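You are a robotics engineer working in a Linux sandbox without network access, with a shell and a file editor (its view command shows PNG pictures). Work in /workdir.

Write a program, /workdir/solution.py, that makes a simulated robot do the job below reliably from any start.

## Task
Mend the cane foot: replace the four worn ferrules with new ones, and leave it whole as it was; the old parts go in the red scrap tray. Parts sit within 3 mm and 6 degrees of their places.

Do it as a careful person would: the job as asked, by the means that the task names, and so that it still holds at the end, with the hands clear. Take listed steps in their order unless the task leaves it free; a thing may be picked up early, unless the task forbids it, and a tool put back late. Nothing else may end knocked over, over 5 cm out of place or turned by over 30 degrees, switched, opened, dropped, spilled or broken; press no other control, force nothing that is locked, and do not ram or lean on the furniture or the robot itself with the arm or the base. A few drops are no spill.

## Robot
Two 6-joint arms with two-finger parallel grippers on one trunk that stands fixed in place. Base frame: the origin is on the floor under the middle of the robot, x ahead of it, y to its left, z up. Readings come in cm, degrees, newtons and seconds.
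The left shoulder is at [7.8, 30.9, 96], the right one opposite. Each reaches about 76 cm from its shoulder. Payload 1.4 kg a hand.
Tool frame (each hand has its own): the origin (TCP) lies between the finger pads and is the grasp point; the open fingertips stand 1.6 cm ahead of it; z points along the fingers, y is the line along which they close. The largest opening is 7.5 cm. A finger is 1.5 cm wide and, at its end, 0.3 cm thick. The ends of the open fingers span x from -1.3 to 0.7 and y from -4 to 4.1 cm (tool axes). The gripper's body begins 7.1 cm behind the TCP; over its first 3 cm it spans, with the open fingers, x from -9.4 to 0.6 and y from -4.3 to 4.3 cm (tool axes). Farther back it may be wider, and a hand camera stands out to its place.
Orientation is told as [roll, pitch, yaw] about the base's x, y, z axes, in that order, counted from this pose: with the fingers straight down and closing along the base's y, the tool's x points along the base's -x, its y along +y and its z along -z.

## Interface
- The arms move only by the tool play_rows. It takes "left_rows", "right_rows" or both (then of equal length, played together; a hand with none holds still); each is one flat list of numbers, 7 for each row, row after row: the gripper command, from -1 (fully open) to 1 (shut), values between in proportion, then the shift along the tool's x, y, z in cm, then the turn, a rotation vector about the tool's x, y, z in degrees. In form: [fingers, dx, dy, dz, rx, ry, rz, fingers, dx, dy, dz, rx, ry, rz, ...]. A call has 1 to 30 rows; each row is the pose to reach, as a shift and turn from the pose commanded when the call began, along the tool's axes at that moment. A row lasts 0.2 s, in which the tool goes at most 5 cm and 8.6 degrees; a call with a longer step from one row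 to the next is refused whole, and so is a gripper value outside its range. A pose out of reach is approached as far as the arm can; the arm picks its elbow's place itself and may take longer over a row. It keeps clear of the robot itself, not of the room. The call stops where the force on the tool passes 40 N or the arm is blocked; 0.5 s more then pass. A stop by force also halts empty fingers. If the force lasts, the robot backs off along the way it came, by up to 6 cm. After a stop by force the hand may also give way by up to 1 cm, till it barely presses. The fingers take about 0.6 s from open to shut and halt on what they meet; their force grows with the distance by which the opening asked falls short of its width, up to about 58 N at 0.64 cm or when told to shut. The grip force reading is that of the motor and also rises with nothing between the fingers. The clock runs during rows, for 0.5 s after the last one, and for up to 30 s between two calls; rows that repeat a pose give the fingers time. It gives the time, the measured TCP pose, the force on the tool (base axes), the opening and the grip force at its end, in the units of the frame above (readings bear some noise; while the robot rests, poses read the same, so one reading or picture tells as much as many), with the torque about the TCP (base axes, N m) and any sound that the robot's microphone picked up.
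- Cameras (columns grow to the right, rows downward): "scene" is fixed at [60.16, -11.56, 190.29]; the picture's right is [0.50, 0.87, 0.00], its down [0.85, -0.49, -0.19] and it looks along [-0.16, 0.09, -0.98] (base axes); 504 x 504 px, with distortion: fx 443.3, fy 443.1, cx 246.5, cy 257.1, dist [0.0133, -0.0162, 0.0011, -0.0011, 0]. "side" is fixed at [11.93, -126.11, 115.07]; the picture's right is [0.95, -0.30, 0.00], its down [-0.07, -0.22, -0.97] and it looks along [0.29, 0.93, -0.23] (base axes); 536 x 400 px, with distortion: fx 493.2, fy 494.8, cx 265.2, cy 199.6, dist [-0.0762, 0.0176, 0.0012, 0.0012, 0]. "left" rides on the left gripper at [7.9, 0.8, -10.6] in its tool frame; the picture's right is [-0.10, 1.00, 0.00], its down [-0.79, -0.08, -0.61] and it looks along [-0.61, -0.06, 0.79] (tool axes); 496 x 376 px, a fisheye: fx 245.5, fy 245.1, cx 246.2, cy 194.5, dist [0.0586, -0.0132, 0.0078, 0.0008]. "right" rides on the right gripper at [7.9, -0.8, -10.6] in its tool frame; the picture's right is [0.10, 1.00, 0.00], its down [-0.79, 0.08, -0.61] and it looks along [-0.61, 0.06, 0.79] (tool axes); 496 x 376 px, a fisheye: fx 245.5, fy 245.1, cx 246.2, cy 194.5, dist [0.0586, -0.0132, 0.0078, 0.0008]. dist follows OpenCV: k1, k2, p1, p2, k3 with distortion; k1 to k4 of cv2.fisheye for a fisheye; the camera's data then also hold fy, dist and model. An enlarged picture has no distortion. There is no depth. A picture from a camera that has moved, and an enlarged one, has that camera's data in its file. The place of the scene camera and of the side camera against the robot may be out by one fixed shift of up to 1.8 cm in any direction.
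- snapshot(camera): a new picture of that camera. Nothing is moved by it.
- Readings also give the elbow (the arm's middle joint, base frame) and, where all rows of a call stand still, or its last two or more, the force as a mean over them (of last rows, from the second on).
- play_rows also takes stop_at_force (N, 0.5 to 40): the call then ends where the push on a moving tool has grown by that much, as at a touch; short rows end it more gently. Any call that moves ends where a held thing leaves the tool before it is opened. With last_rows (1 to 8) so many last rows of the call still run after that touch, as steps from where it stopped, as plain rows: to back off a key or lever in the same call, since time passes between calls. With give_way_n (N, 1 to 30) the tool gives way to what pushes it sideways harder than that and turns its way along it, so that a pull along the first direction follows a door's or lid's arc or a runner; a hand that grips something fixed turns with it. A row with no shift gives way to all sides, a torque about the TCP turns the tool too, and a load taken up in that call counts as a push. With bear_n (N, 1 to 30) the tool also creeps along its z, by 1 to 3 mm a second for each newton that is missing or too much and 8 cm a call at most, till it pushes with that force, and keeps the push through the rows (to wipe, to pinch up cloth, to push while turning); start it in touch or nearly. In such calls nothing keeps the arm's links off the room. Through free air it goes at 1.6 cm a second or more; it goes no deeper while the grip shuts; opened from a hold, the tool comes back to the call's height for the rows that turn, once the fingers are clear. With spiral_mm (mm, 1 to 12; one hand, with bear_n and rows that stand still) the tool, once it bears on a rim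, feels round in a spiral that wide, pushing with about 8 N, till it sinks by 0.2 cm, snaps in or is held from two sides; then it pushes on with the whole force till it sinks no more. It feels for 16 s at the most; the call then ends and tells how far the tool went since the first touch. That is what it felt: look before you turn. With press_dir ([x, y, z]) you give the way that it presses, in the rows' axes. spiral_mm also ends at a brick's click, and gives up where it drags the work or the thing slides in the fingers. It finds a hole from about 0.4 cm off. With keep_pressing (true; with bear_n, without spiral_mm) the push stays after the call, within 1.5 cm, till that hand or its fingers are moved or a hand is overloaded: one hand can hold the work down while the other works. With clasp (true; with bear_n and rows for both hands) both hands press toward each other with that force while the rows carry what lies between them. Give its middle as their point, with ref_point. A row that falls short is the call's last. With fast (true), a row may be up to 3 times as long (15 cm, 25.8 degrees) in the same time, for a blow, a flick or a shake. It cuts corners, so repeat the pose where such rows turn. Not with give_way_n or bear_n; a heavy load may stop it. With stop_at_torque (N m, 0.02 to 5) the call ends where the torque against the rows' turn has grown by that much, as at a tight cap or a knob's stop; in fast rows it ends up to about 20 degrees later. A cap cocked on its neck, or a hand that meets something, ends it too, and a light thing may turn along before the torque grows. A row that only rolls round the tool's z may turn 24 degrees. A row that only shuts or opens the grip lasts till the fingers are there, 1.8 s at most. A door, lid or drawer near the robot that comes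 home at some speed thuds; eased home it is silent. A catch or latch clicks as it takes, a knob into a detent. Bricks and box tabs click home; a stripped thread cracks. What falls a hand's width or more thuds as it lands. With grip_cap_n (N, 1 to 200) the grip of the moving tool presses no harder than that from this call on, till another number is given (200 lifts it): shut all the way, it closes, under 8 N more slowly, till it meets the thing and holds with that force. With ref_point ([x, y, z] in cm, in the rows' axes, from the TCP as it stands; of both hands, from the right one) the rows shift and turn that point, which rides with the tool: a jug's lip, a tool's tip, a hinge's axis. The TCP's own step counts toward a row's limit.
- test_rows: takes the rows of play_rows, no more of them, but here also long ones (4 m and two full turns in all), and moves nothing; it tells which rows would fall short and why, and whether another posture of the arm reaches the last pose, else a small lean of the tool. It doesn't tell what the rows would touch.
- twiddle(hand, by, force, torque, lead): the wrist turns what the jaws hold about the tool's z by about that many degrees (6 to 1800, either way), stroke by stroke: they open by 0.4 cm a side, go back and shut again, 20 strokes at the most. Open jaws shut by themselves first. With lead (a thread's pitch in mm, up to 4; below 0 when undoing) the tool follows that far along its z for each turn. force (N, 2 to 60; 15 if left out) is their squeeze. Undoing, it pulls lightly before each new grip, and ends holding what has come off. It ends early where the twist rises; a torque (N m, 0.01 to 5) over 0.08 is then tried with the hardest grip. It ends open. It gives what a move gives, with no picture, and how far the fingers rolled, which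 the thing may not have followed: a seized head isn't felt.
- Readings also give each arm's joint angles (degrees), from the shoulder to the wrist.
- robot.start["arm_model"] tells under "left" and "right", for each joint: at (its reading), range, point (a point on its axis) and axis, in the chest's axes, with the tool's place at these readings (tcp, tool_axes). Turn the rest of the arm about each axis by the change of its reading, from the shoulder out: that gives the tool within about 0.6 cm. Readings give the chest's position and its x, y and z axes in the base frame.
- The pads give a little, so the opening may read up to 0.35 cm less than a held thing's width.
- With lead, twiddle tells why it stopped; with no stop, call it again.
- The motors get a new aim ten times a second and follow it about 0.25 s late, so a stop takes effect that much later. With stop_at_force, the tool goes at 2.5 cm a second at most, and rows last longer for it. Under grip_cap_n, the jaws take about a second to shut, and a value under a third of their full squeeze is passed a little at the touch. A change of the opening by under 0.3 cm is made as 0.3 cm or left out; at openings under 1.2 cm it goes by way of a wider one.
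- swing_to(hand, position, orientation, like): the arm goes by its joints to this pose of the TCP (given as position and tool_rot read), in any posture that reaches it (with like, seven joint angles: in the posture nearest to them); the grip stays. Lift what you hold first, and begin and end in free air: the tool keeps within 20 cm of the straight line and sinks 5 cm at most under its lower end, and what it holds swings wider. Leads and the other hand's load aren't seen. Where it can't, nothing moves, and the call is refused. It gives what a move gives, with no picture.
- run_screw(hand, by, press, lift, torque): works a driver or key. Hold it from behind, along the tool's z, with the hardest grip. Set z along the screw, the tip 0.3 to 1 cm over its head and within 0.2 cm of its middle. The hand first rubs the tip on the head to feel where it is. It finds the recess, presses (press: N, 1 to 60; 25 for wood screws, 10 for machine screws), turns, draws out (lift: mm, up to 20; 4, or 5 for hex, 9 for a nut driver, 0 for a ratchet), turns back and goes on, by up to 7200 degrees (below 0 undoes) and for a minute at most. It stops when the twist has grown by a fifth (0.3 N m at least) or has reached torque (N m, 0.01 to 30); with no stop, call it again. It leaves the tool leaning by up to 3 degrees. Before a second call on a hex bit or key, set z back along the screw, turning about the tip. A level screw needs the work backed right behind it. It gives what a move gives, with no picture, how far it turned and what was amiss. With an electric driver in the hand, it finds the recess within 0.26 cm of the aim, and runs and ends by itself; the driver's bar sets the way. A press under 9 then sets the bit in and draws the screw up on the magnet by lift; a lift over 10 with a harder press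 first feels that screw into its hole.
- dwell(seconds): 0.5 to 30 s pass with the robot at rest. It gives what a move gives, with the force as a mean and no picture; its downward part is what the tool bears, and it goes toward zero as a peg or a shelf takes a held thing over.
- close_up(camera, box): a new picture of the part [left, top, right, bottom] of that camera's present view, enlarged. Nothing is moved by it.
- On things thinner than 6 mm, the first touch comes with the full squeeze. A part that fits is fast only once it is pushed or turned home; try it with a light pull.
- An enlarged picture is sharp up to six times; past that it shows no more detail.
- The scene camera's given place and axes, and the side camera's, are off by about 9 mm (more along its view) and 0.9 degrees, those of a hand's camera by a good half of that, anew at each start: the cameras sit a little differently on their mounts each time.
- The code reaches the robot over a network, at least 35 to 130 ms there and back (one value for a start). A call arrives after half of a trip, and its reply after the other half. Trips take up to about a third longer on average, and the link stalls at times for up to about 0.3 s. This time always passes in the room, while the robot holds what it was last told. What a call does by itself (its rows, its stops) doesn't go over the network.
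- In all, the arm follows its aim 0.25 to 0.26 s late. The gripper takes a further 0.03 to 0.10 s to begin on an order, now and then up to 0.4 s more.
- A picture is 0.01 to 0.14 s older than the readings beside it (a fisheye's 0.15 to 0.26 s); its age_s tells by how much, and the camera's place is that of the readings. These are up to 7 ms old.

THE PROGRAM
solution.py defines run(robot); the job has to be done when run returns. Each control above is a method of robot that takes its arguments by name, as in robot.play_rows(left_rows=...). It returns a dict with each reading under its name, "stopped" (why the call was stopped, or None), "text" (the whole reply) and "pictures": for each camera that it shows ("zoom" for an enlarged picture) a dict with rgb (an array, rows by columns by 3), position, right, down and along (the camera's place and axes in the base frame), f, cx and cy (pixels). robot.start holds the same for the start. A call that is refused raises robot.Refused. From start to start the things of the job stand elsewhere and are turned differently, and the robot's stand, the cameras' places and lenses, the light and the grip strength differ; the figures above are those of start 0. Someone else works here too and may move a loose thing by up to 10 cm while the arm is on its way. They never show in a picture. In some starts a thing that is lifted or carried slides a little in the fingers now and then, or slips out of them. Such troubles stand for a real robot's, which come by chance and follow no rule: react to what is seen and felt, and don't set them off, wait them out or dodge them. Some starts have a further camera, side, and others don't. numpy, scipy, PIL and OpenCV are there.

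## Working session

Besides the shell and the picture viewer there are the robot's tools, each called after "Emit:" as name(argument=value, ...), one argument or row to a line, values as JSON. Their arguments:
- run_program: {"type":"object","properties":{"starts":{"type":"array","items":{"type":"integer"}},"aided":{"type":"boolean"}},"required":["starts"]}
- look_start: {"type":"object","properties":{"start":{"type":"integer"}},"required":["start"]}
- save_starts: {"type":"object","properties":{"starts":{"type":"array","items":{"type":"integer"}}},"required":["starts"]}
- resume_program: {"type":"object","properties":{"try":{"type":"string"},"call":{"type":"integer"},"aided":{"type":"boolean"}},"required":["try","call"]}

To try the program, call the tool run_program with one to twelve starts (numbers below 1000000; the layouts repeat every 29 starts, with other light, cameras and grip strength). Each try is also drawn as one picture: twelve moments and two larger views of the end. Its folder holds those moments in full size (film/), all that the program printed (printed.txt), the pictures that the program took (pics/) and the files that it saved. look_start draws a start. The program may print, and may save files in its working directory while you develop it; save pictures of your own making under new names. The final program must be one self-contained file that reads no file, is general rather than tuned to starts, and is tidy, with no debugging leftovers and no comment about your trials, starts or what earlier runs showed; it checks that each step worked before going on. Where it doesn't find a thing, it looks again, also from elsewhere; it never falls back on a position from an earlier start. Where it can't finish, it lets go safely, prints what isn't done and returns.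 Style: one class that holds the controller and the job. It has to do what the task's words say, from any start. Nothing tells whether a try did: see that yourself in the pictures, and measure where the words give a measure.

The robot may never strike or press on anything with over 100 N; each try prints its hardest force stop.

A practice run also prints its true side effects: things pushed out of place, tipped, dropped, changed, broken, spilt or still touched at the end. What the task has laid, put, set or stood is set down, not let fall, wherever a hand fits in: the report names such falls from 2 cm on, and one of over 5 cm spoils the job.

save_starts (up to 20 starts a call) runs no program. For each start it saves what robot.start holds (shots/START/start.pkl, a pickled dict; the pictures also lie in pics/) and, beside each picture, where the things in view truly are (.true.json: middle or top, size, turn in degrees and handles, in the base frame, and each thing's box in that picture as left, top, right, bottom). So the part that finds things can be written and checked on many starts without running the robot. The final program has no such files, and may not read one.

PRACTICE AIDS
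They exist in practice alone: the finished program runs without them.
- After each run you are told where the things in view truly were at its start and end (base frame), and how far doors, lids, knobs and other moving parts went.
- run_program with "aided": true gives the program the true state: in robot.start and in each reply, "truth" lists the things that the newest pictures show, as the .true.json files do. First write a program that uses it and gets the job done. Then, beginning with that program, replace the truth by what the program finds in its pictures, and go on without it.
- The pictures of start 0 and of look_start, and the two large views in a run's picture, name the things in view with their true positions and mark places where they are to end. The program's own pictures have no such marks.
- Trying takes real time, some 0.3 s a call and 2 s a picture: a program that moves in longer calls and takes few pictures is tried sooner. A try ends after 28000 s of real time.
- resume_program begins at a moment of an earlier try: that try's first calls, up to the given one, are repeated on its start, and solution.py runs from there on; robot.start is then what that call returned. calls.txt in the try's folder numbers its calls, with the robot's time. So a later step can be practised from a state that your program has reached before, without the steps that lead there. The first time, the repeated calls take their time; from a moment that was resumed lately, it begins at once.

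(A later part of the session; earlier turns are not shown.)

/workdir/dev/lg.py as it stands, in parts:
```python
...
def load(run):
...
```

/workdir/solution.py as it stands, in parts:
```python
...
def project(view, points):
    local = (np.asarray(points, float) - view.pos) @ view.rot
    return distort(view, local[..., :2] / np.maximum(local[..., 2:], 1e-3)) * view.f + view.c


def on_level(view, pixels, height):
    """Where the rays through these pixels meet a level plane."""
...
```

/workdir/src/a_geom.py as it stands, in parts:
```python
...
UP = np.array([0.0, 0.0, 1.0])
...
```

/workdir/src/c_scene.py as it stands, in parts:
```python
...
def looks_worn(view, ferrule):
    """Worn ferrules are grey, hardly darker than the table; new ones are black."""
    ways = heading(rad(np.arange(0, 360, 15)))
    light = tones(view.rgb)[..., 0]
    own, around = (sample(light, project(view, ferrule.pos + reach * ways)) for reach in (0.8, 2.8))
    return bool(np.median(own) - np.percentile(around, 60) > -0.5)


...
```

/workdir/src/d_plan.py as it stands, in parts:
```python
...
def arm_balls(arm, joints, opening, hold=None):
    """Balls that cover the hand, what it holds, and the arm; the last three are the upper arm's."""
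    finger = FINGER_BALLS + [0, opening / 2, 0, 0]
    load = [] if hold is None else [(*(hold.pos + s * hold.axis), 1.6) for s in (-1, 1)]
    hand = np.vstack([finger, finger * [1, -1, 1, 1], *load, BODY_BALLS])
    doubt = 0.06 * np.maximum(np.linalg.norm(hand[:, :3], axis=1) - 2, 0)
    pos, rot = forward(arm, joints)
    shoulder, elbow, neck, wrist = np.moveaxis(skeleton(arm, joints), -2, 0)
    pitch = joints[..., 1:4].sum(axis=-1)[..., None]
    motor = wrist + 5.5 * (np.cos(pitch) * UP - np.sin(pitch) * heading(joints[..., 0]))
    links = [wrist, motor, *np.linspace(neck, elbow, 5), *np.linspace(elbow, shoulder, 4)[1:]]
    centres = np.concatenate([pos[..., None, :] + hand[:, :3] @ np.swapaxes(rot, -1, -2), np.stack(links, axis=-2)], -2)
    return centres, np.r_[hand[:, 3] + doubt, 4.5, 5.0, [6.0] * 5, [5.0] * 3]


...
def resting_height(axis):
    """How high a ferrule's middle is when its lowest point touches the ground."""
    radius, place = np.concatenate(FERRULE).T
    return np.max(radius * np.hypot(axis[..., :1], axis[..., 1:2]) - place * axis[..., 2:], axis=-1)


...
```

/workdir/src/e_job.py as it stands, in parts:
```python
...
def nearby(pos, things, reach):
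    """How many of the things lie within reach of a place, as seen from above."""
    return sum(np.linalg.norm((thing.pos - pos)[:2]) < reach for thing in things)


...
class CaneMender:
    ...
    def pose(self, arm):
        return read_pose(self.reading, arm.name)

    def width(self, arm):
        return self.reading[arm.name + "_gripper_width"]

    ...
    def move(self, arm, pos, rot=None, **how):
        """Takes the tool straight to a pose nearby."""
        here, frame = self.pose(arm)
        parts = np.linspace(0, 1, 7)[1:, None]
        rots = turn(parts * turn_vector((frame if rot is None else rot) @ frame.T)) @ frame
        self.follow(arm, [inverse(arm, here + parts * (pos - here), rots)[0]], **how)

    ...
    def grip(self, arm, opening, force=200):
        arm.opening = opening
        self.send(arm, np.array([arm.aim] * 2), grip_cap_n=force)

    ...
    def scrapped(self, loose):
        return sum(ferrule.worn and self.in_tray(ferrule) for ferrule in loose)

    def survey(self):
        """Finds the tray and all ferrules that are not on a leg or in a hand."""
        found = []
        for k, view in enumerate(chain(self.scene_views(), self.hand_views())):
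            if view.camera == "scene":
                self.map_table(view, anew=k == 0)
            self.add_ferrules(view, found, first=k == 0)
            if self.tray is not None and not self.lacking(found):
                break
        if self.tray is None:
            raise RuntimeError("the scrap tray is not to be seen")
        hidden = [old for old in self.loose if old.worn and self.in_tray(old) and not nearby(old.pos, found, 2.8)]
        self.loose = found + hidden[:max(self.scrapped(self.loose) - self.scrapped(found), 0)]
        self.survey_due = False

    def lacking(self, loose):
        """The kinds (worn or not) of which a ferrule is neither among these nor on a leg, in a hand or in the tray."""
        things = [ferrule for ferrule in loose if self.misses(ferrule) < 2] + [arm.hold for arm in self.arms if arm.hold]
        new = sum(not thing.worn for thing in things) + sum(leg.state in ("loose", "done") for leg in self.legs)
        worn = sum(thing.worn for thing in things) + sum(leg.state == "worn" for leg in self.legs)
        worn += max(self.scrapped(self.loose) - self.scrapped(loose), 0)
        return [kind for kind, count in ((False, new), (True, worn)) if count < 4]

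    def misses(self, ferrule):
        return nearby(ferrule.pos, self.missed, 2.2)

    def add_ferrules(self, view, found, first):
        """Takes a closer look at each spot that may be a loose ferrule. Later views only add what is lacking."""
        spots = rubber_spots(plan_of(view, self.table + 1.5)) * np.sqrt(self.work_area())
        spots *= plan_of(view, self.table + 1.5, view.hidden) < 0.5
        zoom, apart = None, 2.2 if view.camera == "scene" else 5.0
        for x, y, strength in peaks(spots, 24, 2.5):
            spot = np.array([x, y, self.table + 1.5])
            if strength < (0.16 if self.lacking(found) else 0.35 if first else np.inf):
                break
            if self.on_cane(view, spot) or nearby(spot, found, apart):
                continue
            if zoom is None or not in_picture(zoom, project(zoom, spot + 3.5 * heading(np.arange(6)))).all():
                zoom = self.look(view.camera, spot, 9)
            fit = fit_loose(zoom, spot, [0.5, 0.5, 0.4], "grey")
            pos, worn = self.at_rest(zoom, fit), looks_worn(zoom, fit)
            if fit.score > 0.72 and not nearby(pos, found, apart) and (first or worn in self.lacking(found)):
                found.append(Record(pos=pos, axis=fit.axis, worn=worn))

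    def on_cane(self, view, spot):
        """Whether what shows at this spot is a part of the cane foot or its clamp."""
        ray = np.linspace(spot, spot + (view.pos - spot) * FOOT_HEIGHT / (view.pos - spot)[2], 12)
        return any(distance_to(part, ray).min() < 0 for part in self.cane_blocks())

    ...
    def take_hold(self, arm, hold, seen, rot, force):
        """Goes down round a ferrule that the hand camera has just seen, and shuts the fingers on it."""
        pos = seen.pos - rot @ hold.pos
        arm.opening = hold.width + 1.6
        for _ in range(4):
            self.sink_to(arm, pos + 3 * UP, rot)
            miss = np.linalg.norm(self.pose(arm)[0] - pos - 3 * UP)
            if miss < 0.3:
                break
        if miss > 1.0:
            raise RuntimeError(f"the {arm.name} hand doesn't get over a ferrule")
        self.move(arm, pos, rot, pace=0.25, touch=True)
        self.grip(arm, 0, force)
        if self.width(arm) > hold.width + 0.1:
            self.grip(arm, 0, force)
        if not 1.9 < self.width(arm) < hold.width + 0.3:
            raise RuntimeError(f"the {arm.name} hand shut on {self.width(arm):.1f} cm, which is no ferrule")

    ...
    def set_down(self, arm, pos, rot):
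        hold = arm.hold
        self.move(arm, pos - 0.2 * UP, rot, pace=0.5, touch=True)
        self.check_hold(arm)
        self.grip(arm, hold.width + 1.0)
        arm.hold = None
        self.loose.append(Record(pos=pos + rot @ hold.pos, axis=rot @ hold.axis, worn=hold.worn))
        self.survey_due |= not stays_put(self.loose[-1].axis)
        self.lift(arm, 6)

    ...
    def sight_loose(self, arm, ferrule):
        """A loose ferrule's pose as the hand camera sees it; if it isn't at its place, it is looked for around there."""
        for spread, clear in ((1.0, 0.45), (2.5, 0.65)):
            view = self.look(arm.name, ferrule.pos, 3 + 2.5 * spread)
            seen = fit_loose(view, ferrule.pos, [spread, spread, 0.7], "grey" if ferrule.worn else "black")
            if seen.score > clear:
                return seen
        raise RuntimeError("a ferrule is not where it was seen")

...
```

View /workdir/dev/m1.png

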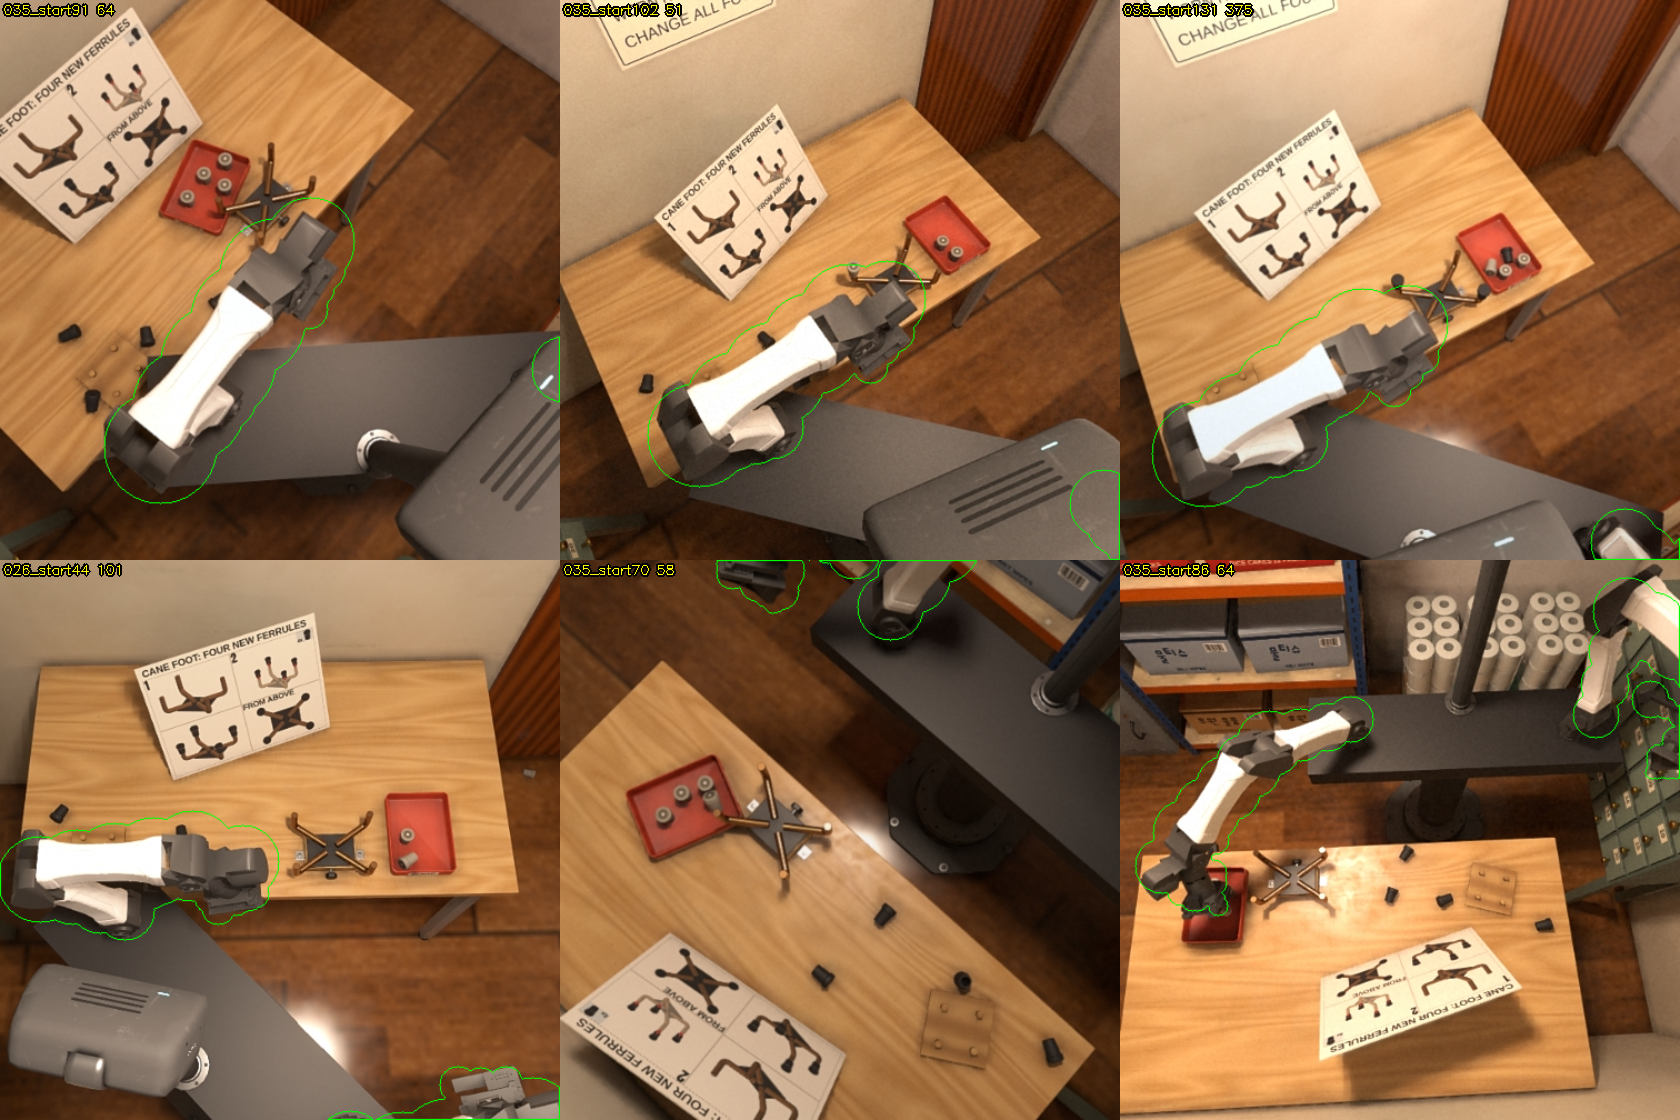

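```bash
cd /workdir && cp solution.py /tmp/solution_035.py && cp -r src /tmp/src_035 && python - <<'E'
def sub(p,a,b):
    s=open(p).read(); assert s.count(a)==1,(p,a,s.count(a)); open(p,'w').write(s.replace(a,b))
sub('src/d_plan.py',"4.5, 5.0, [6.0] * 5, [5.0] * 3]","4.5, 5.0, [6.0] * 4, 7.7, [5.0] * 3]")
sub('src/c_scene.py',"np.percentile(around, 60) > -0.5)","np.percentile(around, 60) > -0.42)")
p='src/e_job.py'
sub(p,'''        self.loose = found + hidden[:max(self.scrapped(self.loose) - self.scrapped(found), 0)]
        self.survey_due = False

    def lacking(self, loose):
        """The kinds (worn or not) of which a ferrule is neither among these nor on a leg, in a hand or in the tray."""
        things = [ferrule for ferrule in loose if self.misses(ferrule) < 2] + [arm.hold for arm in self.arms if arm.hold]
        new = sum(not thing.worn for thing in things) + sum(leg.state in ("loose", "done") for leg in self.legs)
        worn = sum(thing.worn for thing in things) + sum(leg.state == "worn" for leg in self.legs)
        worn += max(self.scrapped(self.loose) - self.scrapped(loose), 0)
        return [kind for kind, count in ((False, new), (True, worn)) if count < 4]
''','''        found += hidden[:max(self.scrapped(self.loose) - self.scrapped(found), 0)]
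        found.sort(key=lambda ferrule: 0.1 * self.misses(ferrule) - ferrule.score - self.scrapped([ferrule]))
        self.loose, self.survey_due = [], False
        for worn in (False, True):          # of more finds than there are ferrules, the least credible are left out
            self.loose += [ferrule for ferrule in found if ferrule.worn == worn][:self.at_large(worn)]

    def at_large(self, worn):
        """How many ferrules of a kind are neither on a leg nor in a hand."""
        on_legs = sum(leg.state in (("worn",) if worn else ("loose", "done")) for leg in self.legs)
        return max(4 - on_legs - sum(arm.hold.worn == worn for arm in self.arms if arm.hold), 0)

    def lacking(self, found):
        """The kinds (worn or not) of which a loose ferrule is neither among these nor known to be in the tray."""
        kinds = [ferrule.worn for ferrule in found if self.misses(ferrule) < 2]
        kinds += [True] * (self.scrapped(self.loose) - self.scrapped(found))
        return [worn for worn in (False, True) if kinds.count(worn) < self.at_large(worn)]
''')
sub(p,'''            if fit.score > 0.72 and not nearby(pos, found, apart) and (first or worn in self.lacking(found)):
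                found.append(Record(pos=pos, axis=fit.axis, worn=worn))
''','''            if (fit.score > 0.72 and not self.on_cane(view, pos) and not nearby(pos, found, apart)
                    and (first or worn in self.lacking(found))):
                found.append(Record(pos=pos, axis=fit.axis, worn=worn, score=fit.score))
''')
sub(p,"axis=rot @ hold.axis, worn=hold.worn))","axis=rot @ hold.axis, worn=hold.worn, score=0.8))")
sub(p,'''            if seen.score > clear:
                return seen
''','''            nearest = min(self.loose, key=lambda other: np.linalg.norm(other.pos - seen.pos))
            if seen.score > clear and nearest is ferrule:
                lowest = self.table + resting_height(seen.axis) - 0.6
                seen.pos = on_level(view, project(view, seen.pos), max(seen.pos[2], lowest))
                return seen
''')
sub(p,'''        self.move(arm, pos, rot, pace=0.25, touch=True)
        self.grip(arm, 0, force)
''','''        self.move(arm, pos, rot, pace=0.25, touch=True)
        if self.pose(arm)[0][2] - pos[2] > 0.45:        # a fingertip may stand on something beside the ferrule
            self.grip(arm, hold.width + 0.4)
            self.move(arm, pos, rot, pace=0.25, touch=True)
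        self.grip(arm, 0, force)
''')
E
awk '/^fetch #249/,/^survey #260/' runs/035_start62/trace.txt | cut -c1-170; python - <<'E'
import pickle
L=pickle.load(open('/workdir/runs/035_start62/log.pkl','rb'))
for e in L:
    if e[0]=='play' and 252<=e[1]<=257: r=e[5]; print(e[1],r['left_position'],r['left_gripper_width'],r['left_force'],r['left_finger_force'])
E
sed -n 248,258p runs/035_start62/calls.txt | cut -c1-200
```

```text
fetch #249 t428 [22.79 45.98 75.3 ] [52.44  8.09 84.25]
plan_pick #249 t428 [22.79 45.98 75.3 ] [52.44  8.09 84.25]
   -> left hold [-1.25  0.    0.61] [ 1.   -0.    0.09] cpu 4.2
    250 t442 l at [21.29 45.46 80.98] t -13 az 11 miss [-0.43 -0.32 -0.18] F [3.4, 2.9, -2.3] w 7.52
      loose#251 0.73 at [21.75 45.91 75.58] d [-1.04 -0.07  0.28] axis [-0.97 -0.15  0.17]
    252 t445 l at [20.91 45.85 79.47] t -14 az 8 miss [ 0.2   0.09 -0.01] F [-1.3, 2.1, 2.7] w 4.8
    253 t446 l at [20.46 45.58 77.06] t -15 az 9 miss [-0.25 -0.18  0.58] F [-0.4, -0.4, 9.3] w 4.8 touch
      STOP 256 stopped in row 5 (left hand): the held thing left the tool; the commanded pose is now the measured one []
Trouble: the left arm was stopped in row 5 (left hand): the held thing left the tool; the commanded pose is now the measured one
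recover #256 t452
    260 t458 l at [20.08 45.26 84.96] t -16 az 9 miss [-0.24 -0.27 -0.16] F [0.2, -0.3, -3.9] w 5.0 touch
survey #260 t458
252 [20.91, 45.85, 79.47] 4.8 [-1.3, 2.1, 2.7] 0.1
253 [20.46, 45.58, 77.06] 4.8 [-0.4, -0.4, 9.3] 0.1
254 [20.54, 45.74, 76.5] 3.04 [-0.1, -0.3, 3.6] 2.0
256 [20.33, 45.56, 81.12] 0.0 [1.4, 0.1, -0.1] 13.7
248 433.9 s close_up
249 434.7 s close_up
250 441.8 s play_rows
251 441.9 s close_up
252 444.8 s play_rows
253 446.4 s play_rows
254 448.5 s play_rows
255 451.1 s play_rows
256 452.0 s swing_to
257 452.8 s swing_to
258 455.1 s play_rows
```

```bash
cd /workdir && python - <<'E'
def sub(p,a,b):
    s=open(p).read(); assert s.count(a)==1,(p,a,s.count(a)); open(p,'w').write(s.replace(a,b))
p='src/e_job.py'
sub(p,'''        if self.pose(arm)[0][2] - pos[2] > 0.45:        # a fingertip may stand on something beside the ferrule
            self.grip(arm, hold.width + 0.4)
            self.move(arm, pos, rot, pace=0.25, touch=True)
        self.grip(arm, 0, force)
        if self.width(arm) > hold.width + 0.1:
''','''        self.grip(arm, 0, force)
        if self.width(arm) > hold.width + 0.1:
            if self.reading[arm.name + "_force"][2] > 8:    # fingertips that are pressed to the table can't slide
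                self.move(arm, self.pose(arm)[0] + 0.2 * UP, rot, touch=True)
''')
E
sed -n 1,200p dev/mock.py | grep -n "TROUBLE\|SEED\|Pool\|argv\|_force" ; python dev/build.py dbg; (time TROUBLE=1 SEED=1 python dev/mock.py 15 4 3 9) 2>&1 | tail
```

```text
146:            p,R=forward(a,a.q);out.update({h+'_position':p.round(2).tolist(),h+'_tool_rot':Rotation.from_matrix(R@FINGERS_DOWN).as_euler('xyz',degrees=True).round(1).tolist(),h+'_gripper_width':round(a.w,2),h+'_joint angles':[0]*7,h+'_force':a.F.round(1).tolist()})
149:    trouble=int(os.environ.get('TROUBLE',0));seed=int(os.environ.get('SEED',0))
150:    for n in map(int,sys.argv[1:]):
Still running in the background as job /tmp/bash_jobs.1000/8ff19892b809 (pid 10995).
```

```bash
cd /workdir; cat /tmp/bash_jobs.1000/8ff19892b809/stdout | tail -20; cat /tmp/bash_jobs.1000/8ff19892b809/rc 2>/dev/null; ps aux | grep mock.py | head -3
```

```text
146:            p,R=forward(a,a.q);out.update({h+'_position':p.round(2).tolist(),h+'_tool_rot':Rotation.from_matrix(R@FINGERS_DOWN).as_euler('xyz',degrees=True).round(1).tolist(),h+'_gripper_width':round(a.w,2),h+'_joint angles':[0]*7,h+'_force':a.F.round(1).tolist()})
149:    trouble=int(os.environ.get('TROUBLE',0));seed=int(os.environ.get('SEED',0))
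150:    for n in map(int,sys.argv[1:]):
15 fitted 4 scrap 3 t 584 wall 260 relays 3 gap (0.09, 'cane', 496) ['MOVED', 'SLIP', 'fall 13.4', 'SLIP', 'fall 11.1', 'SLIP', 'fall 4.8'] ['a ferrule has slipped out of the left hand', 'no ferrule is to be seen on a leg', 'a ferrule is not where it was seen', 'a ferrule is not where it was seen'] Not done: 0 new ferrules are not fitted, 1 worn ones are not in the tray.
4 fitted 4 scrap 4 t 417 wall 116 relays 4 gap (0.02, 'cane', 334) ['MOVED', 'SLIP', 'fall 13.4', 'SLIP', 'fall 2.1'] ['the left hand shut on 0.0 cm, which is no ferrule', 'the left arm was the thing left the tool', 'the left arm was the thing left the tool'] Done: four new ferrules are fitted, and the worn ones are in the scrap tray.
3 fitted 3 scrap 4 t 727 wall 311 relays 6 gap (0.1, 'cane', 37) ['MOVED', 'SLIP', 'fall 7.7', 'SLIP', 'rim 0.23', 'SLIP', 'fall 16.5'] ['the right arm was the thing left the tool', 'a ferrule has slipped out of the left hand', 'the right arm was the thing left the tool', 'no way to pick up a ferrule'] Not done: 1 new ferrules are not fitted, 0 worn ones are not in the tray.
9 fitted 4 scrap 4 t 756 wall 190 relays 12 gap (-0.46, 'cane', 543) ['SLIP', 'MOVED', 'SLIP', 'fall 10.3', 'SLIP', 'fall 4.9', 'SLIP', 'fall 2.1', 'rim 0.27'] ['a ferrule has slipped out of the right hand', 'the right arm was the thing left the tool', 'the right arm was the thing left the tool', 'the left arm was the thing left the tool'] Done: four new ferrules are fitted, and the worn ones are in the scrap tray.

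real	14m37.165s
user	13m57.496s
sys	0m38.854s
0
agent    11136  0.0  0.0   4320  2656 ?        S    19:51   0:00 grep mock.py
```

```bash
cd /workdir && grep -n "SLIP\|MOVED" dev/mock.py | cut -c1-420; for n in 15 3; do echo == $n; grep -E "^(pull_off|scrap|fetch|lay_down|put_on|press_home|Trouble|Done|Not done|   loose|   ->)" /tmp/mock_$n.txt | cut -c1-330 | tail -32; done
```

```text
118:                if s.trouble and f.leg is None and s.rng.random()<.006: s.notes.append('SLIP');s.drop(f,3);a.held=None;a.w=0.;stopped='the thing left the tool';break
133:                    if not f.worn and f.leg is None and not f.by and np.linalg.norm(f.pos-p)<14 and s.rng.random()<.2: s.moved=1;s.drop(f,4);s.notes.append('MOVED');break
== 15
lay_down #260 t245 [40.63 12.49 84.89]
fetch #264 t251 [31.96 25.55 75.95] [40.63 12.49 84.89]
   -> left hold [-0.2  0.   0.9] [-0.1  -0.99 -0.1 ] cpu 6.6
lay_down #270 t261 [40.63 12.49 84.89]
fetch #275 t274 [39.67 35.67 75.96] [40.63 12.49 84.89]
   -> left hold [0.66 0.   1.3 ] [-0.82 -0.   -0.57] cpu 7.2
put_on #281 t285 [40.63 12.49 84.89]
Trouble: the left arm was the thing left the tool
   loose [([37.7, 45.3, 76.0], 'new'), ([13.5, 64.9, 76.0], 'new'), ([42.8, 22.9, 76.0], 'new'), ([30.1, 39.6, 76.0], 'new'), ([68.1, -8.9, 75.9], 'worn'), ([64.9, 0.0, 76.5], 'worn'), ([63.6, -4.3, 76.5], 'worn'), ([33.3, 27.7, 76.5], 'worn')] tray [69.12 -1.39 74.49] board [13.   51.   74.49]
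fetch #336 t319 [42.83 22.93 75.97] [40.63 12.49 84.89]
   -> left hold [0.6  0.   1.37] [-0.77 -0.   -0.64] cpu 5.4
put_on #343 t332 [40.63 12.49 84.89]
press_home #353 t354 [40.63 12.49 84.89]
fetch #362 t369 [30.08 39.65 75.96] [49.16 20.93 84.89]
   -> left hold [0.6  0.   1.37] [-0.77 -0.   -0.64] cpu 7.2
put_on #368 t381 [49.16 20.93 84.89]
Trouble: the left arm was the thing left the tool
   loose [([37.7, 45.3, 76.0], 'new'), ([13.5, 64.9, 76.0], 'new'), ([27.5, 36.9, 75.9], 'new'), ([68.1, -8.9, 75.9], 'worn'), ([64.9, 0.0, 76.5], 'worn'), ([63.6, -4.3, 76.5], 'worn'), ([33.3, 27.7, 76.5], 'worn')] tray [69.07 -1.32 74.49] board [13.   51.   74.49]
fetch #420 t413 [27.5  36.87 75.95] [49.16 20.93 84.89]
   -> left hold [0.75 0.   1.14] [-0.91 -0.   -0.42] cpu 6.4
put_on #427 t425 [49.16 20.93 84.89]
press_home #438 t445 [49.16 20.93 84.89]
fetch #447 t460 [37.68 45.26 75.95] [52.6   0.41 84.89]
   -> left hold [0.6  0.   1.37] [-0.77 -0.   -0.64] cpu 7.8
put_on #453 t469 [52.6   0.41 84.89]
press_home #463 t488 [52.6   0.41 84.89]
fetch #472 t503 [13.53 64.88 75.96] [61.12  8.86 84.89]
   -> left hold [0.75 0.   1.14] [-0.91 -0.   -0.42] cpu 6.1
put_on #479 t517 [61.12  8.86 84.89]
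press_home #489 t539 [61.12  8.86 84.89]
   loose [([68.1, -8.9, 75.9], 'worn'), ([64.9, 0.0, 76.5], 'worn'), ([63.6, -4.3, 76.5], 'worn'), ([33.3, 27.7, 76.5], 'worn')] tray [69.07 -1.32 74.49] board [13.   51.   74.49]
Not done: 0 new ferrules are not fitted, 1 worn ones are not in the tray.
== 3
Trouble: no way to pick up a ferrule
   loose [([55.9, -10.3, 75.5], 'new'), ([57.0, -43.5, 76.0], 'worn'), ([51.9, -43.4, 76.0], 'worn'), ([48.6, -47.3, 76.0], 'worn'), ([46.8, -42.1, 76.0], 'worn')] tray [ 52.87 -44.48  74.01] board [49.67 27.33 74.01]
fetch #310 t473 [ 55.85 -10.26  75.48] [ 54.45 -14.42  84.41]
Trouble: no way to pick up a ferrule
   loose [([55.9, -10.3, 75.5], 'new'), ([57.0, -43.5, 76.0], 'worn'), ([48.6, -47.3, 76.0], 'worn'), ([51.9, -43.4, 76.0], 'worn'), ([46.8, -42.1, 76.0], 'worn')] tray [ 52.87 -44.45  74.01] board [50.   27.33 74.01]
fetch #359 t501 [ 55.85 -10.26  75.48] [ 54.45 -14.42  84.41]
Trouble: no way to pick up a ferrule
   loose [([55.9, -10.3, 75.5], 'new'), ([57.0, -43.5, 76.0], 'worn'), ([51.9, -43.4, 76.0], 'worn'), ([48.6, -47.3, 76.0], 'worn'), ([46.8, -42.1, 76.0], 'worn')] tray [ 52.87 -44.48  74.01] board [49.67 27.33 74.01]
fetch #409 t530 [ 55.85 -10.26  75.48] [ 54.45 -14.42  84.41]
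Trouble: no way to pick up a ferrule
   loose [([55.9, -10.3, 75.5], 'new'), ([57.0, -43.5, 76.0], 'worn'), ([51.9, -43.4, 76.0], 'worn'), ([48.6, -47.3, 76.0], 'worn'), ([46.8, -42.1, 76.0], 'worn')] tray [ 52.87 -44.48  74.01] board [49.67 27.33 74.01]
fetch #456 t559 [ 55.85 -10.26  75.48] [ 54.45 -14.42  84.41]
Trouble: no way to pick up a ferrule
   loose [([55.9, -10.3, 75.5], 'new'), ([51.9, -43.4, 76.0], 'worn'), ([57.0, -43.5, 76.0], 'worn'), ([48.6, -47.3, 76.0], 'worn'), ([46.8, -42.1, 76.0], 'worn')] tray [ 52.87 -44.48  74.01] board [50.   27.33 74.01]
fetch #503 t586 [ 55.85 -10.25  75.48] [ 54.45 -14.42  84.41]
Trouble: no way to pick up a ferrule
   loose [([55.9, -10.3, 75.5], 'new'), ([57.0, -43.5, 76.0], 'worn'), ([51.9, -43.4, 76.0], 'worn'), ([48.6, -47.3, 76.0], 'worn'), ([46.8, -42.1, 76.0], 'worn')] tray [ 52.87 -44.48  74.01] board [50.   27.33 74.01]
fetch #551 t613 [ 55.85 -10.26  75.48] [ 54.45 -14.42  84.41]
Trouble: no way to pick up a ferrule
   loose [([55.9, -10.3, 75.5], 'new'), ([57.0, -43.5, 76.0], 'worn'), ([51.9, -43.4, 76.0], 'worn'), ([48.6, -47.3, 76.0], 'worn'), ([46.8, -42.1, 76.0], 'worn')] tray [ 52.86 -44.32  74.01] board [50.   27.33 74.01]
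fetch #601 t640 [ 55.85 -10.26  75.48] [ 54.45 -14.42  84.41]
Trouble: no way to pick up a ferrule
   loose [([55.9, -10.3, 75.5], 'new'), ([51.9, -43.4, 76.0], 'worn'), ([57.0, -43.5, 76.0], 'worn'), ([48.6, -47.3, 76.0], 'worn'), ([46.8, -42.1, 76.0], 'worn')] tray [ 52.87 -44.48  74.01] board [50.   27.33 74.01]
fetch #651 t668 [ 55.85 -10.26  75.48] [ 54.45 -14.42  84.41]
Trouble: no way to pick up a ferrule
   loose [([55.9, -10.3, 75.5], 'new'), ([57.0, -43.5, 76.0], 'worn'), ([48.6, -47.3, 76.0], 'worn'), ([51.9, -43.4, 76.0], 'worn'), ([46.8, -42.1, 76.0], 'worn')] tray [ 52.86 -44.32  74.01] board [50.   27.33 74.01]
fetch #704 t695 [ 55.85 -10.26  75.48] [ 54.45 -14.42  84.41]
Trouble: no way to pick up a ferrule
   loose [([55.9, -10.3, 75.5], 'new'), ([57.0, -43.5, 76.0], 'worn'), ([51.9, -43.4, 76.0], 'worn'), ([48.6, -47.3, 76.0], 'worn'), ([46.8, -42.1, 76.0], 'worn')] tray [ 52.87 -44.48  74.01] board [50.   27.33 74.01]
fetch #755 t722 [ 55.85 -10.26  75.48] [ 54.45 -14.42  84.41]
Trouble: no way to pick up a ferrule
Not done: 1 new ferrules are not fitted, 0 worn ones are not in the tray.
```

```bash
cd /workdir && grep -E "^(pull_off|scrap|fetch|lay_down|put_on|press_home|Trouble|Done|Not done|   loose|   ->)" /tmp/mock_15.txt | cut -c1-330 | head -44; grep -B3 -A6 "not where it was seen" /tmp/mock_15.txt | cut -c1-200 | head -50; echo ====; grep -E "^(pull_off|scrap|fetch|lay_down|put_on|press_home|Trouble|Done|Not done|   ->)" /tmp/mock_9.txt | cut -c1-130 | head -90; cat dev/t1.py
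```

```text
pull_off #14 t19 [61.12  8.86 84.89] [0.48 0.   0.99]
scrap #16 t24
pull_off #26 t39 [52.6   0.41 84.89] [0.3  0.   1.11]
scrap #28 t44
   loose [([13.5, 64.9, 76.0], 'new'), ([27.1, 25.8, 76.0], 'new'), ([37.1, 22.3, 76.0], 'new'), ([30.1, 39.6, 76.0], 'new'), ([64.9, 0.0, 76.5], 'worn'), ([63.6, -4.3, 76.5], 'worn')] tray [69.12 -1.44 74.49] board [13.   51.   74.49]
pull_off #54 t69 [49.16 20.93 84.89] [-0.11  0.    1.27]
scrap #56 t73
lay_down #56 t73
pull_off #65 t88 [40.63 12.49 84.89] [-0.11  0.    1.27]
Trouble: a ferrule has slipped out of the left hand
   loose [([37.1, 22.3, 76.0], 'new'), ([13.5, 64.9, 76.0], 'new'), ([30.1, 39.6, 76.0], 'new'), ([32.0, 25.6, 76.0], 'new'), ([64.9, 0.0, 76.5], 'worn'), ([63.6, -4.3, 76.5], 'worn'), ([36.7, 8.3, 76.0], 'worn')] tray [69.11 -1.43 74.49] board [13.   51.   74.49]
Trouble: no ferrule is to be seen on a leg
   loose [([13.5, 64.9, 76.0], 'new'), ([37.1, 22.3, 76.0], 'new'), ([30.1, 39.6, 76.0], 'new'), ([32.0, 25.6, 76.0], 'new'), ([64.9, 0.0, 76.5], 'worn'), ([63.6, -4.3, 76.5], 'worn'), ([36.7, 8.3, 76.0], 'worn'), ([33.3, 27.7, 76.5], 'worn')] tray [69.12 -1.42 74.49] board [13.   51.   74.49]
fetch #108 t110 [36.71  8.26 75.96]
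   -> right hold [-0.94  0.    1.44] [ 0.71 -0.   -0.71] cpu 2.8
scrap #116 t127
   loose [([13.5, 64.9, 76.0], 'new'), ([37.1, 22.3, 76.0], 'new'), ([30.1, 39.6, 76.0], 'new'), ([32.0, 25.5, 76.0], 'new'), ([68.1, -8.9, 75.9], 'worn'), ([64.9, 0.0, 76.5], 'worn'), ([63.6, -4.3, 76.5], 'worn'), ([33.3, 27.7, 76.5], 'worn')] tray [69.07 -1.32 74.49] board [13.   51.   74.49]
fetch #138 t144 [33.27 27.68 76.5 ]
   -> right hold [0.54 0.   1.44] [-0.71 -0.   -0.71] cpu 2.0
Trouble: a ferrule is not where it was seen
   loose [([13.5, 64.9, 76.0], 'new'), ([37.1, 22.3, 76.0], 'new'), ([30.1, 39.6, 76.0], 'new'), ([32.0, 25.6, 76.0], 'new'), ([68.1, -8.9, 75.9], 'worn'), ([64.9, 0.0, 76.5], 'worn'), ([63.6, -4.3, 76.5], 'worn'), ([33.3, 27.7, 76.5], 'worn')] tray [69.12 -1.39 74.49] board [13.   51.   74.49]
fetch #161 t164 [33.27 27.68 76.5 ]
   -> right hold [0.54 0.   1.44] [-0.71 -0.   -0.71] cpu 2.2
Trouble: a ferrule is not where it was seen
   loose [([13.5, 64.9, 76.0], 'new'), ([37.1, 22.3, 76.0], 'new'), ([30.1, 39.6, 76.0], 'new'), ([32.0, 25.6, 76.0], 'new'), ([68.1, -8.9, 76.0], 'worn'), ([64.9, 0.0, 76.5], 'worn'), ([63.6, -4.3, 76.5], 'worn'), ([33.3, 27.7, 76.5], 'worn')] tray [69.1  -1.33 74.49] board [13.   51.   74.49]
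fetch #209 t201 [33.27 27.68 76.5 ]
   -> right hold [0.54 0.   1.44] [-0.71 -0.   -0.71] cpu 2.1
Trouble: a ferrule is not where it was seen
   loose [([13.5, 64.9, 76.0], 'new'), ([37.1, 22.3, 76.0], 'new'), ([30.1, 39.6, 76.0], 'new'), ([32.0, 25.6, 76.0], 'new'), ([68.1, -8.9, 75.9], 'worn'), ([64.9, 0.0, 76.5], 'worn'), ([63.6, -4.3, 76.5], 'worn'), ([33.3, 27.7, 76.5], 'worn')] tray [69.24 -1.54 74.49] board [13.   51.   74.49]
fetch #253 t232 [37.12 22.26 75.96] [40.63 12.49 84.89]
   -> left hold [0.83 0.   0.52] [-0.98 -0.    0.17] cpu 6.0
lay_down #260 t245 [40.63 12.49 84.89]
fetch #264 t251 [31.96 25.55 75.95] [40.63 12.49 84.89]
   -> left hold [-0.2  0.   0.9] [-0.1  -0.99 -0.1 ] cpu 6.6
lay_down #270 t261 [40.63 12.49 84.89]
fetch #275 t274 [39.67 35.67 75.96] [40.63 12.49 84.89]
   -> left hold [0.66 0.   1.3 ] [-0.82 -0.   -0.57] cpu 7.2
put_on #281 t285 [40.63 12.49 84.89]
Trouble: the left arm was the thing left the tool
   loose [([37.7, 45.3, 76.0], 'new'), ([13.5, 64.9, 76.0], 'new'), ([42.8, 22.9, 76.0], 'new'), ([30.1, 39.6, 76.0], 'new'), ([68.1, -8.9, 75.9], 'worn'), ([64.9, 0.0, 76.5], 'worn'), ([63.6, -4.3, 76.5], 'worn'), ([33.3, 27.7, 76.5], 'worn')] tray [69.12 -1.39 74.49] board [13.   51.   74.49]
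fetch #336 t319 [42.83 22.93 75.97] [40.63 12.49 84.89]
   -> left hold [0.6  0.   1.37] [-0.77 -0.   -0.64] cpu 5.4
put_on #343 t332 [40.63 12.49 84.89]
press_home #353 t354 [40.63 12.49 84.89]
    140 t153 r at [32.84 27.21 82.99] t 46 az 66 miss [-0.16  0.12  0.09] F [0.0, 0.0, 0.0] w 7.5
      loose#141 0.99 at [31.18 26.11 76.05] d [-2.09 -1.57 -0.45] axis [-0.99 -0.07  0.14]
      loose#142 0.99 at [31.18 26.09 76.06] d [-2.09 -1.59 -0.44] axis [-0.99 -0.07  0.14]
Trouble: a ferrule is not where it was seen
recover #142 t153
    144 t156 r at [32.87 27.26 87.07] t 46 az 66 miss [0.03 0.05 0.08] F [0.0, 0.0, 0.0] w 7.5 touch
survey #144 t156
    145 t161 r at [ 24.81 -40.83 102.58] t 18 az -30 miss [ 0.03 -0.01  0.02] F [0.0, 0.0, 0.0] w 7.5
      tray#146 namespace(pos=array([69.12, -1.39, 74.49]), yaw=np.float64(0.7897610164574673), share=0.9060150375939849)
      loose#147 1.00 at [37.13 22.2  76.12] d [-0.2  -0.13  0.13] axis [ 0.91 -0.38  0.14]
--
    163 t174 r at [32.97 27.04 82.74] t 45 az 65 miss [-0.03 -0.05 -0.16] F [0.0, 0.0, 0.0] w 7.5
      loose#164 0.99 at [31.19 26.11 76.04] d [-2.08 -1.57 -0.46] axis [-0.99 -0.07  0.14]
      loose#165 0.99 at [31.19 26.09 76.06] d [-2.08 -1.59 -0.44] axis [-0.99 -0.07  0.14]
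Trouble: a ferrule is not where it was seen
recover #165 t174
    167 t176 r at [32.96 27.03 86.52] t 45 az 65 miss [-0.01 -0.01 -0.22] F [0.0, 0.0, 0.0] w 7.5 touch
survey #167 t176
    168 t181 r at [ 24.77 -40.86 102.6 ] t 18 az -30 miss [-0.01 -0.04  0.04] F [0.0, 0.0, 0.0] w 7.5
      tray#169 namespace(pos=array([69.1 , -1.33, 74.49]), yaw=np.float64(0.7853852954312627), share=0.9041353383458647)
      loose#170 1.00 at [37.13 22.2  76.12] d [ 0.13 -0.13  0.13] axis [ 0.91 -0.38  0.14]
--
    210 t205 r at [32.96 27.14 82.98] t 46 az 63 miss [-0.01  0.03  0.08] F [0.0, 0.0, 0.0] w 7.5
      loose#211 0.99 at [31.18 26.13 76.05] d [-2.09 -1.55 -0.46] axis [-0.99 -0.07  0.14]
      loose#212 0.99 at [31.18 26.11 76.06] d [-2.09 -1.57 -0.44] axis [-0.99 -0.07  0.14]
Trouble: a ferrule is not where it was seen
recover #212 t205
    214 t207 r at [33.01 27.25 87.33] t 46 az 63 miss [0.05 0.11 0.35] F [0.0, 0.0, 0.0] w 7.5 touch
survey #214 t207
    215 t212 r at [ 24.75 -40.91 102.57] t 18 az -30 miss [-0.03 -0.09  0.01] F [0.0, 0.0, 0.0] w 7.5
      tray#216 namespace(pos=array([69.24, -1.54, 74.49]), yaw=np.float64(0.7861871599949128), share=0.9041353383458647)
      loose#217 1.00 at [37.13 22.2  76.12] d [-0.2  -0.13  0.13] axis [ 0.91 -0.38  0.14]
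====
pull_off #13 t15 [ 54.52 -31.74  84.79] [0.03 0.   1.23]
scrap #15 t19
pull_off #25 t34 [ 42.52 -31.71  84.79] [-0.11  0.    1.27]
scrap #27 t38
pull_off #37 t52 [ 54.56 -14.74  84.79] [0.17 0.   1.18]
scrap #39 t57
pull_off #49 t73 [ 42.56 -14.71  84.79] [-0.11  0.    1.27]
scrap #51 t76
Trouble: a ferrule has slipped out of the right hand
fetch #66 t92 [53.74  6.11 75.9 ] [ 42.52 -31.71  84.79]
   -> left hold [-1.11  0.    1.23] [ 0.87 -0.   -0.5 ] cpu 3.0
lay_down #72 t103 [ 42.52 -31.71  84.79]
fetch #76 t109 [46.67 -6.67 75.86] [ 42.52 -31.71  84.79]
   -> right hold [0.6  0.   1.37] [-0.77 -0.   -0.64] cpu 4.5
put_on #84 t128 [ 42.52 -31.71  84.79]
Trouble: the right arm was the thing left the tool
fetch #99 t143 [ 41.93 -10.54  75.85] [ 42.52 -31.71  84.79]
   -> right hold [-0.2  0.   0.9] [-0.08 -0.99 -0.11] cpu 2.5
lay_down #105 t154 [ 42.52 -31.71  84.79]
fetch #109 t163 [47.33  3.67 75.86] [ 42.52 -31.71  84.79]
   -> right hold [0.6  0.   1.37] [-0.77 -0.   -0.64] cpu 4.6
Trouble: the right arm was the thing left the tool
fetch #126 t185 [46.02 -0.34 75.88] [ 42.52 -31.71  84.79]
   -> left hold [-1.11  0.    1.23] [ 0.87 -0.   -0.5 ] cpu 4.9
Trouble: the left arm was the thing left the tool
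fetch #145 t206 [42.74 -6.2  75.87] [ 42.52 -31.71  84.79]
   -> right hold [0.75 0.   1.14] [-0.91 -0.   -0.42] cpu 4.7
put_on #151 t218 [ 42.52 -31.71  84.79]
press_home #161 t238 [ 42.52 -31.71  84.79]
fetch #170 t253 [47.41 19.53 75.86] [ 42.56 -14.71  84.79]
   -> left hold [-1.11  0.    1.23] [ 0.87 -0.   -0.5 ] cpu 3.9
lay_down #177 t265 [ 42.56 -14.71  84.79]
fetch #181 t276 [46.33 -6.67 75.86] [ 42.56 -14.71  84.79]
   -> right hold [0.6  0.   1.37] [-0.77 -0.   -0.64] cpu 4.6
put_on #189 t295 [ 42.56 -14.71  84.79]
press_home #199 t313 [ 42.56 -14.71  84.79]
fetch #208 t327 [51.2  24.   75.87] [ 54.52 -31.74  84.79]
   -> left hold [0.83 0.   0.52] [-0.98 -0.    0.17] cpu 3.2
lay_down #215 t342 [ 54.52 -31.74  84.79]
Trouble: a ferrule has slipped out of the left hand
fetch #228 t356 [48.15  2.47 75.88] [ 54.52 -31.74  84.79]
   -> left hold [-1.11  0.    1.23] [ 0.87 -0.   -0.5 ] cpu 4.8
lay_down #234 t367 [ 54.52 -31.74  84.79]
fetch #238 t374 [46.67 -6.67 75.86] [ 54.52 -31.74  84.79]
   -> right hold [0.6  0.   1.37] [-0.77 -0.   -0.64] cpu 3.8
put_on #246 t392 [ 54.52 -31.74  84.79]
Trouble: the right arm was the thing left the tool
press_home #258 t411 [ 54.52 -31.74  84.79]
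Trouble: no ferrule is to be seen on a leg
fetch #265 t418 [ 57.63 -37.21  75.85] [ 54.52 -31.74  84.79]
   -> right hold [0.85 0.   0.7 ] [-1. -0. -0.] cpu 2.0
lay_down #271 t429 [ 54.52 -31.74  84.79]
fetch #275 t438 [ 49.33 -49.33  75.86] [ 54.52 -31.74  84.79]
   -> right hold [0.6  0.   1.37] [-0.77 -0.   -0.64] cpu 5.4
put_on #281 t446 [ 54.52 -31.74  84.79]
Trouble: the right arm was the thing left the tool
fetch #293 t458 [ 44.81 -45.96  75.85] [ 54.52 -31.74  84.79]
   -> right hold [0.85 0.   0.61] [-1.   -0.    0.09] cpu 3.8
lay_down #299 t467 [ 54.52 -31.74  84.79]
Trouble: the right arm was the thing left the tool
fetch #311 t479 [ 49.49 -47.4   75.85] [ 54.52 -31.74  84.79]
   -> right hold [0.85 0.   0.61] [-1.   -0.    0.09] cpu 3.7
lay_down #317 t489 [ 54.52 -31.74  84.79]
fetch #321 t498 [ 49.67 -49.33  75.86] [ 54.52 -31.74  84.79]
   -> right hold [0.6  0.   1.37] [-0.77 -0.   -0.64] cpu 5.5
put_on #327 t508 [ 54.52 -31.74  84.79]
press_home #339 t531 [ 54.52 -31.74  84.79]
fetch #348 t547 [58.65 32.09 77.07] [ 54.56 -14.74  84.79]
   -> left hold [-0.2  0.   0.9] [-0.01 -0.99 -0.14] cpu 2.5
lay_down #355 t561 [ 54.56 -14.74  84.79]
fetch #359 t569 [47.33  3.67 75.86] [ 54.56 -14.74  84.79]
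   -> right hold [0.6  0.   1.37] [-0.77 -0.   -0.64] cpu 4.2
put_on #366 t584 [ 54.56 -14.74  84.79]
Trouble: the right arm was the thing left the tool
fetch #376 t600 [ 54.97 -10.5   75.85] [ 54.56 -14.74  84.79]
   -> right hold [-0.2  0.   0.9] [-0.39  0.9   0.2 ] cpu 1.3
lay_down #382 t611 [ 54.56 -14.74  84.79]
Trouble: the right arm was the thing left the tool
fetch #393 t633 [52.62  4.84 75.85] [ 54.56 -14.74  84.79]
   -> right hold [0.75 0.   0.26] [-0.91 -0.    0.42] cpu 2.9
lay_down #399 t644 [ 54.56 -14.74  84.79]
fetch #404 t656 [44.67 -1.67 75.86] [ 54.56 -14.74  84.79]
   -> right hold [0.75 0.   1.14] [-0.91 -0.   -0.42] cpu 5.6
put_on #410 t666 [ 54.56 -14.74  84.79]
Trouble: the right arm was the thing left the tool
fetch #419 t678 [52.49 -9.49 75.88] [ 54.56 -14.74  84.79]
   -> left hold [-0.2  0.   0.9] [-0.08 -0.99 -0.11] cpu 1.8
lay_down #425 t690 [ 54.56 -14.74  84.79]
fetch #429 t700 [47.33  3.67 75.86] [ 54.56 -14.74  84.79]
   -> right hold [0.6  0.   1.37] [-0.77 -0.   -0.64] cpu 4.0
import sys,pickle
sys.path.insert(0,'src');sys.path.insert(0,'dev')
from e_job import *
from sum import truth
np.set_printoptions(suppress=True,precision=2,linewidth=200)
def make(n):
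    d=pickle.load(open(f'shots/{n}/start.pkl','rb'));T=truth(n)
    class R: start=d
    j=CaneMender(R)
    W=[t for t in T if t['name']=='worn ferrule'];legs=np.array([t['centre'] for t in W],float)
    j.table=74.;j.cane=Record(pos=legs.mean(0)*[1,1,0]+74*UP,rot=turn(rad(W[0]['yaw']+90)*UP))
    j.fitter,j.helper=sorted(j.arms,key=lambda a:np.linalg.norm(a.base-j.cane.pos))
    j.legs=[Record(pos=p,seat=p,state='worn') for p in legs]
    j.legs.sort(key=lambda leg: np.linalg.norm(leg.pos - j.fitter.base))
    t=[t for t in T if t['name']=='red scrap tray'][0];j.tray=Record(pos=np.r_[t['top'][:2],74.],yaw=rad(t['yaw']+90))
    B=[t for t in T if t['name']=='peg board'];j.board=Record(pos=np.r_[B[0]['centre'][:2] if B else (60.5,33),74.],yaw=rad(B[0]['yaw']) if B else 0.,score=1)
    j.tabletop,j.paper=table_regions(j.views['scene'],74.)
    j.loose=[Record(pos=np.array(t['centre'],float),axis=ferrule_axis(1.,rad(t['tilt'])),worn=False) for t in T if t['name']=='new ferrule']
    return j
if __name__=='__main__':
  for n in map(int,sys.argv[1:]):
    j=make(n)
    print(n,'links',j.fitter.links,j.fitter.shoulder,j.fitter.wrist)
    hold=j.leg_grasp(j.legs[0])[2];print('hold',hold.pos,hold.axis)
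    floor = np.c_[tuple(grid(np.linspace(-7.5, 7.5, 11), np.linspace(-5, 5, 7), [0.4]))]
    spots=j.tray.pos + floor @ turn(j.tray.yaw * UP).T
    spot, way, tilt = grid(np.arange(len(spots)), rad(np.arange(-180, 180, 10)), rad(np.arange(0, 76, 5)))
    rot = tool_rotation(way, tilt)
    for arm in j.arms:
      for drop in (0,.7,1.4,2.5,4):
        places = spots[spot] + np.outer(drop + resting_height(rot @ hold.axis), UP)
        pos = places - rot @ hold.pos
        jt,m=inverse(arm,pos,rot)
        costs = pose_costs(j.room(), arm, pos, rot, hold.width + 1.0, rises=(0, 3, 6))
        k=np.argmin(costs)
        ok=m>rad(4)
        g=gaps(j.room(),arm,jt[ok],4.2) if ok.any() else [np.zeros(1)]*3
        print(arm.name,drop,'reach',ok.sum(),'finite',np.isfinite(costs).sum(),'best',costs[k],floor[spot[k]],np.degrees([way[k],tilt[k]]),'maxhard',g[1].max().round(2))
```

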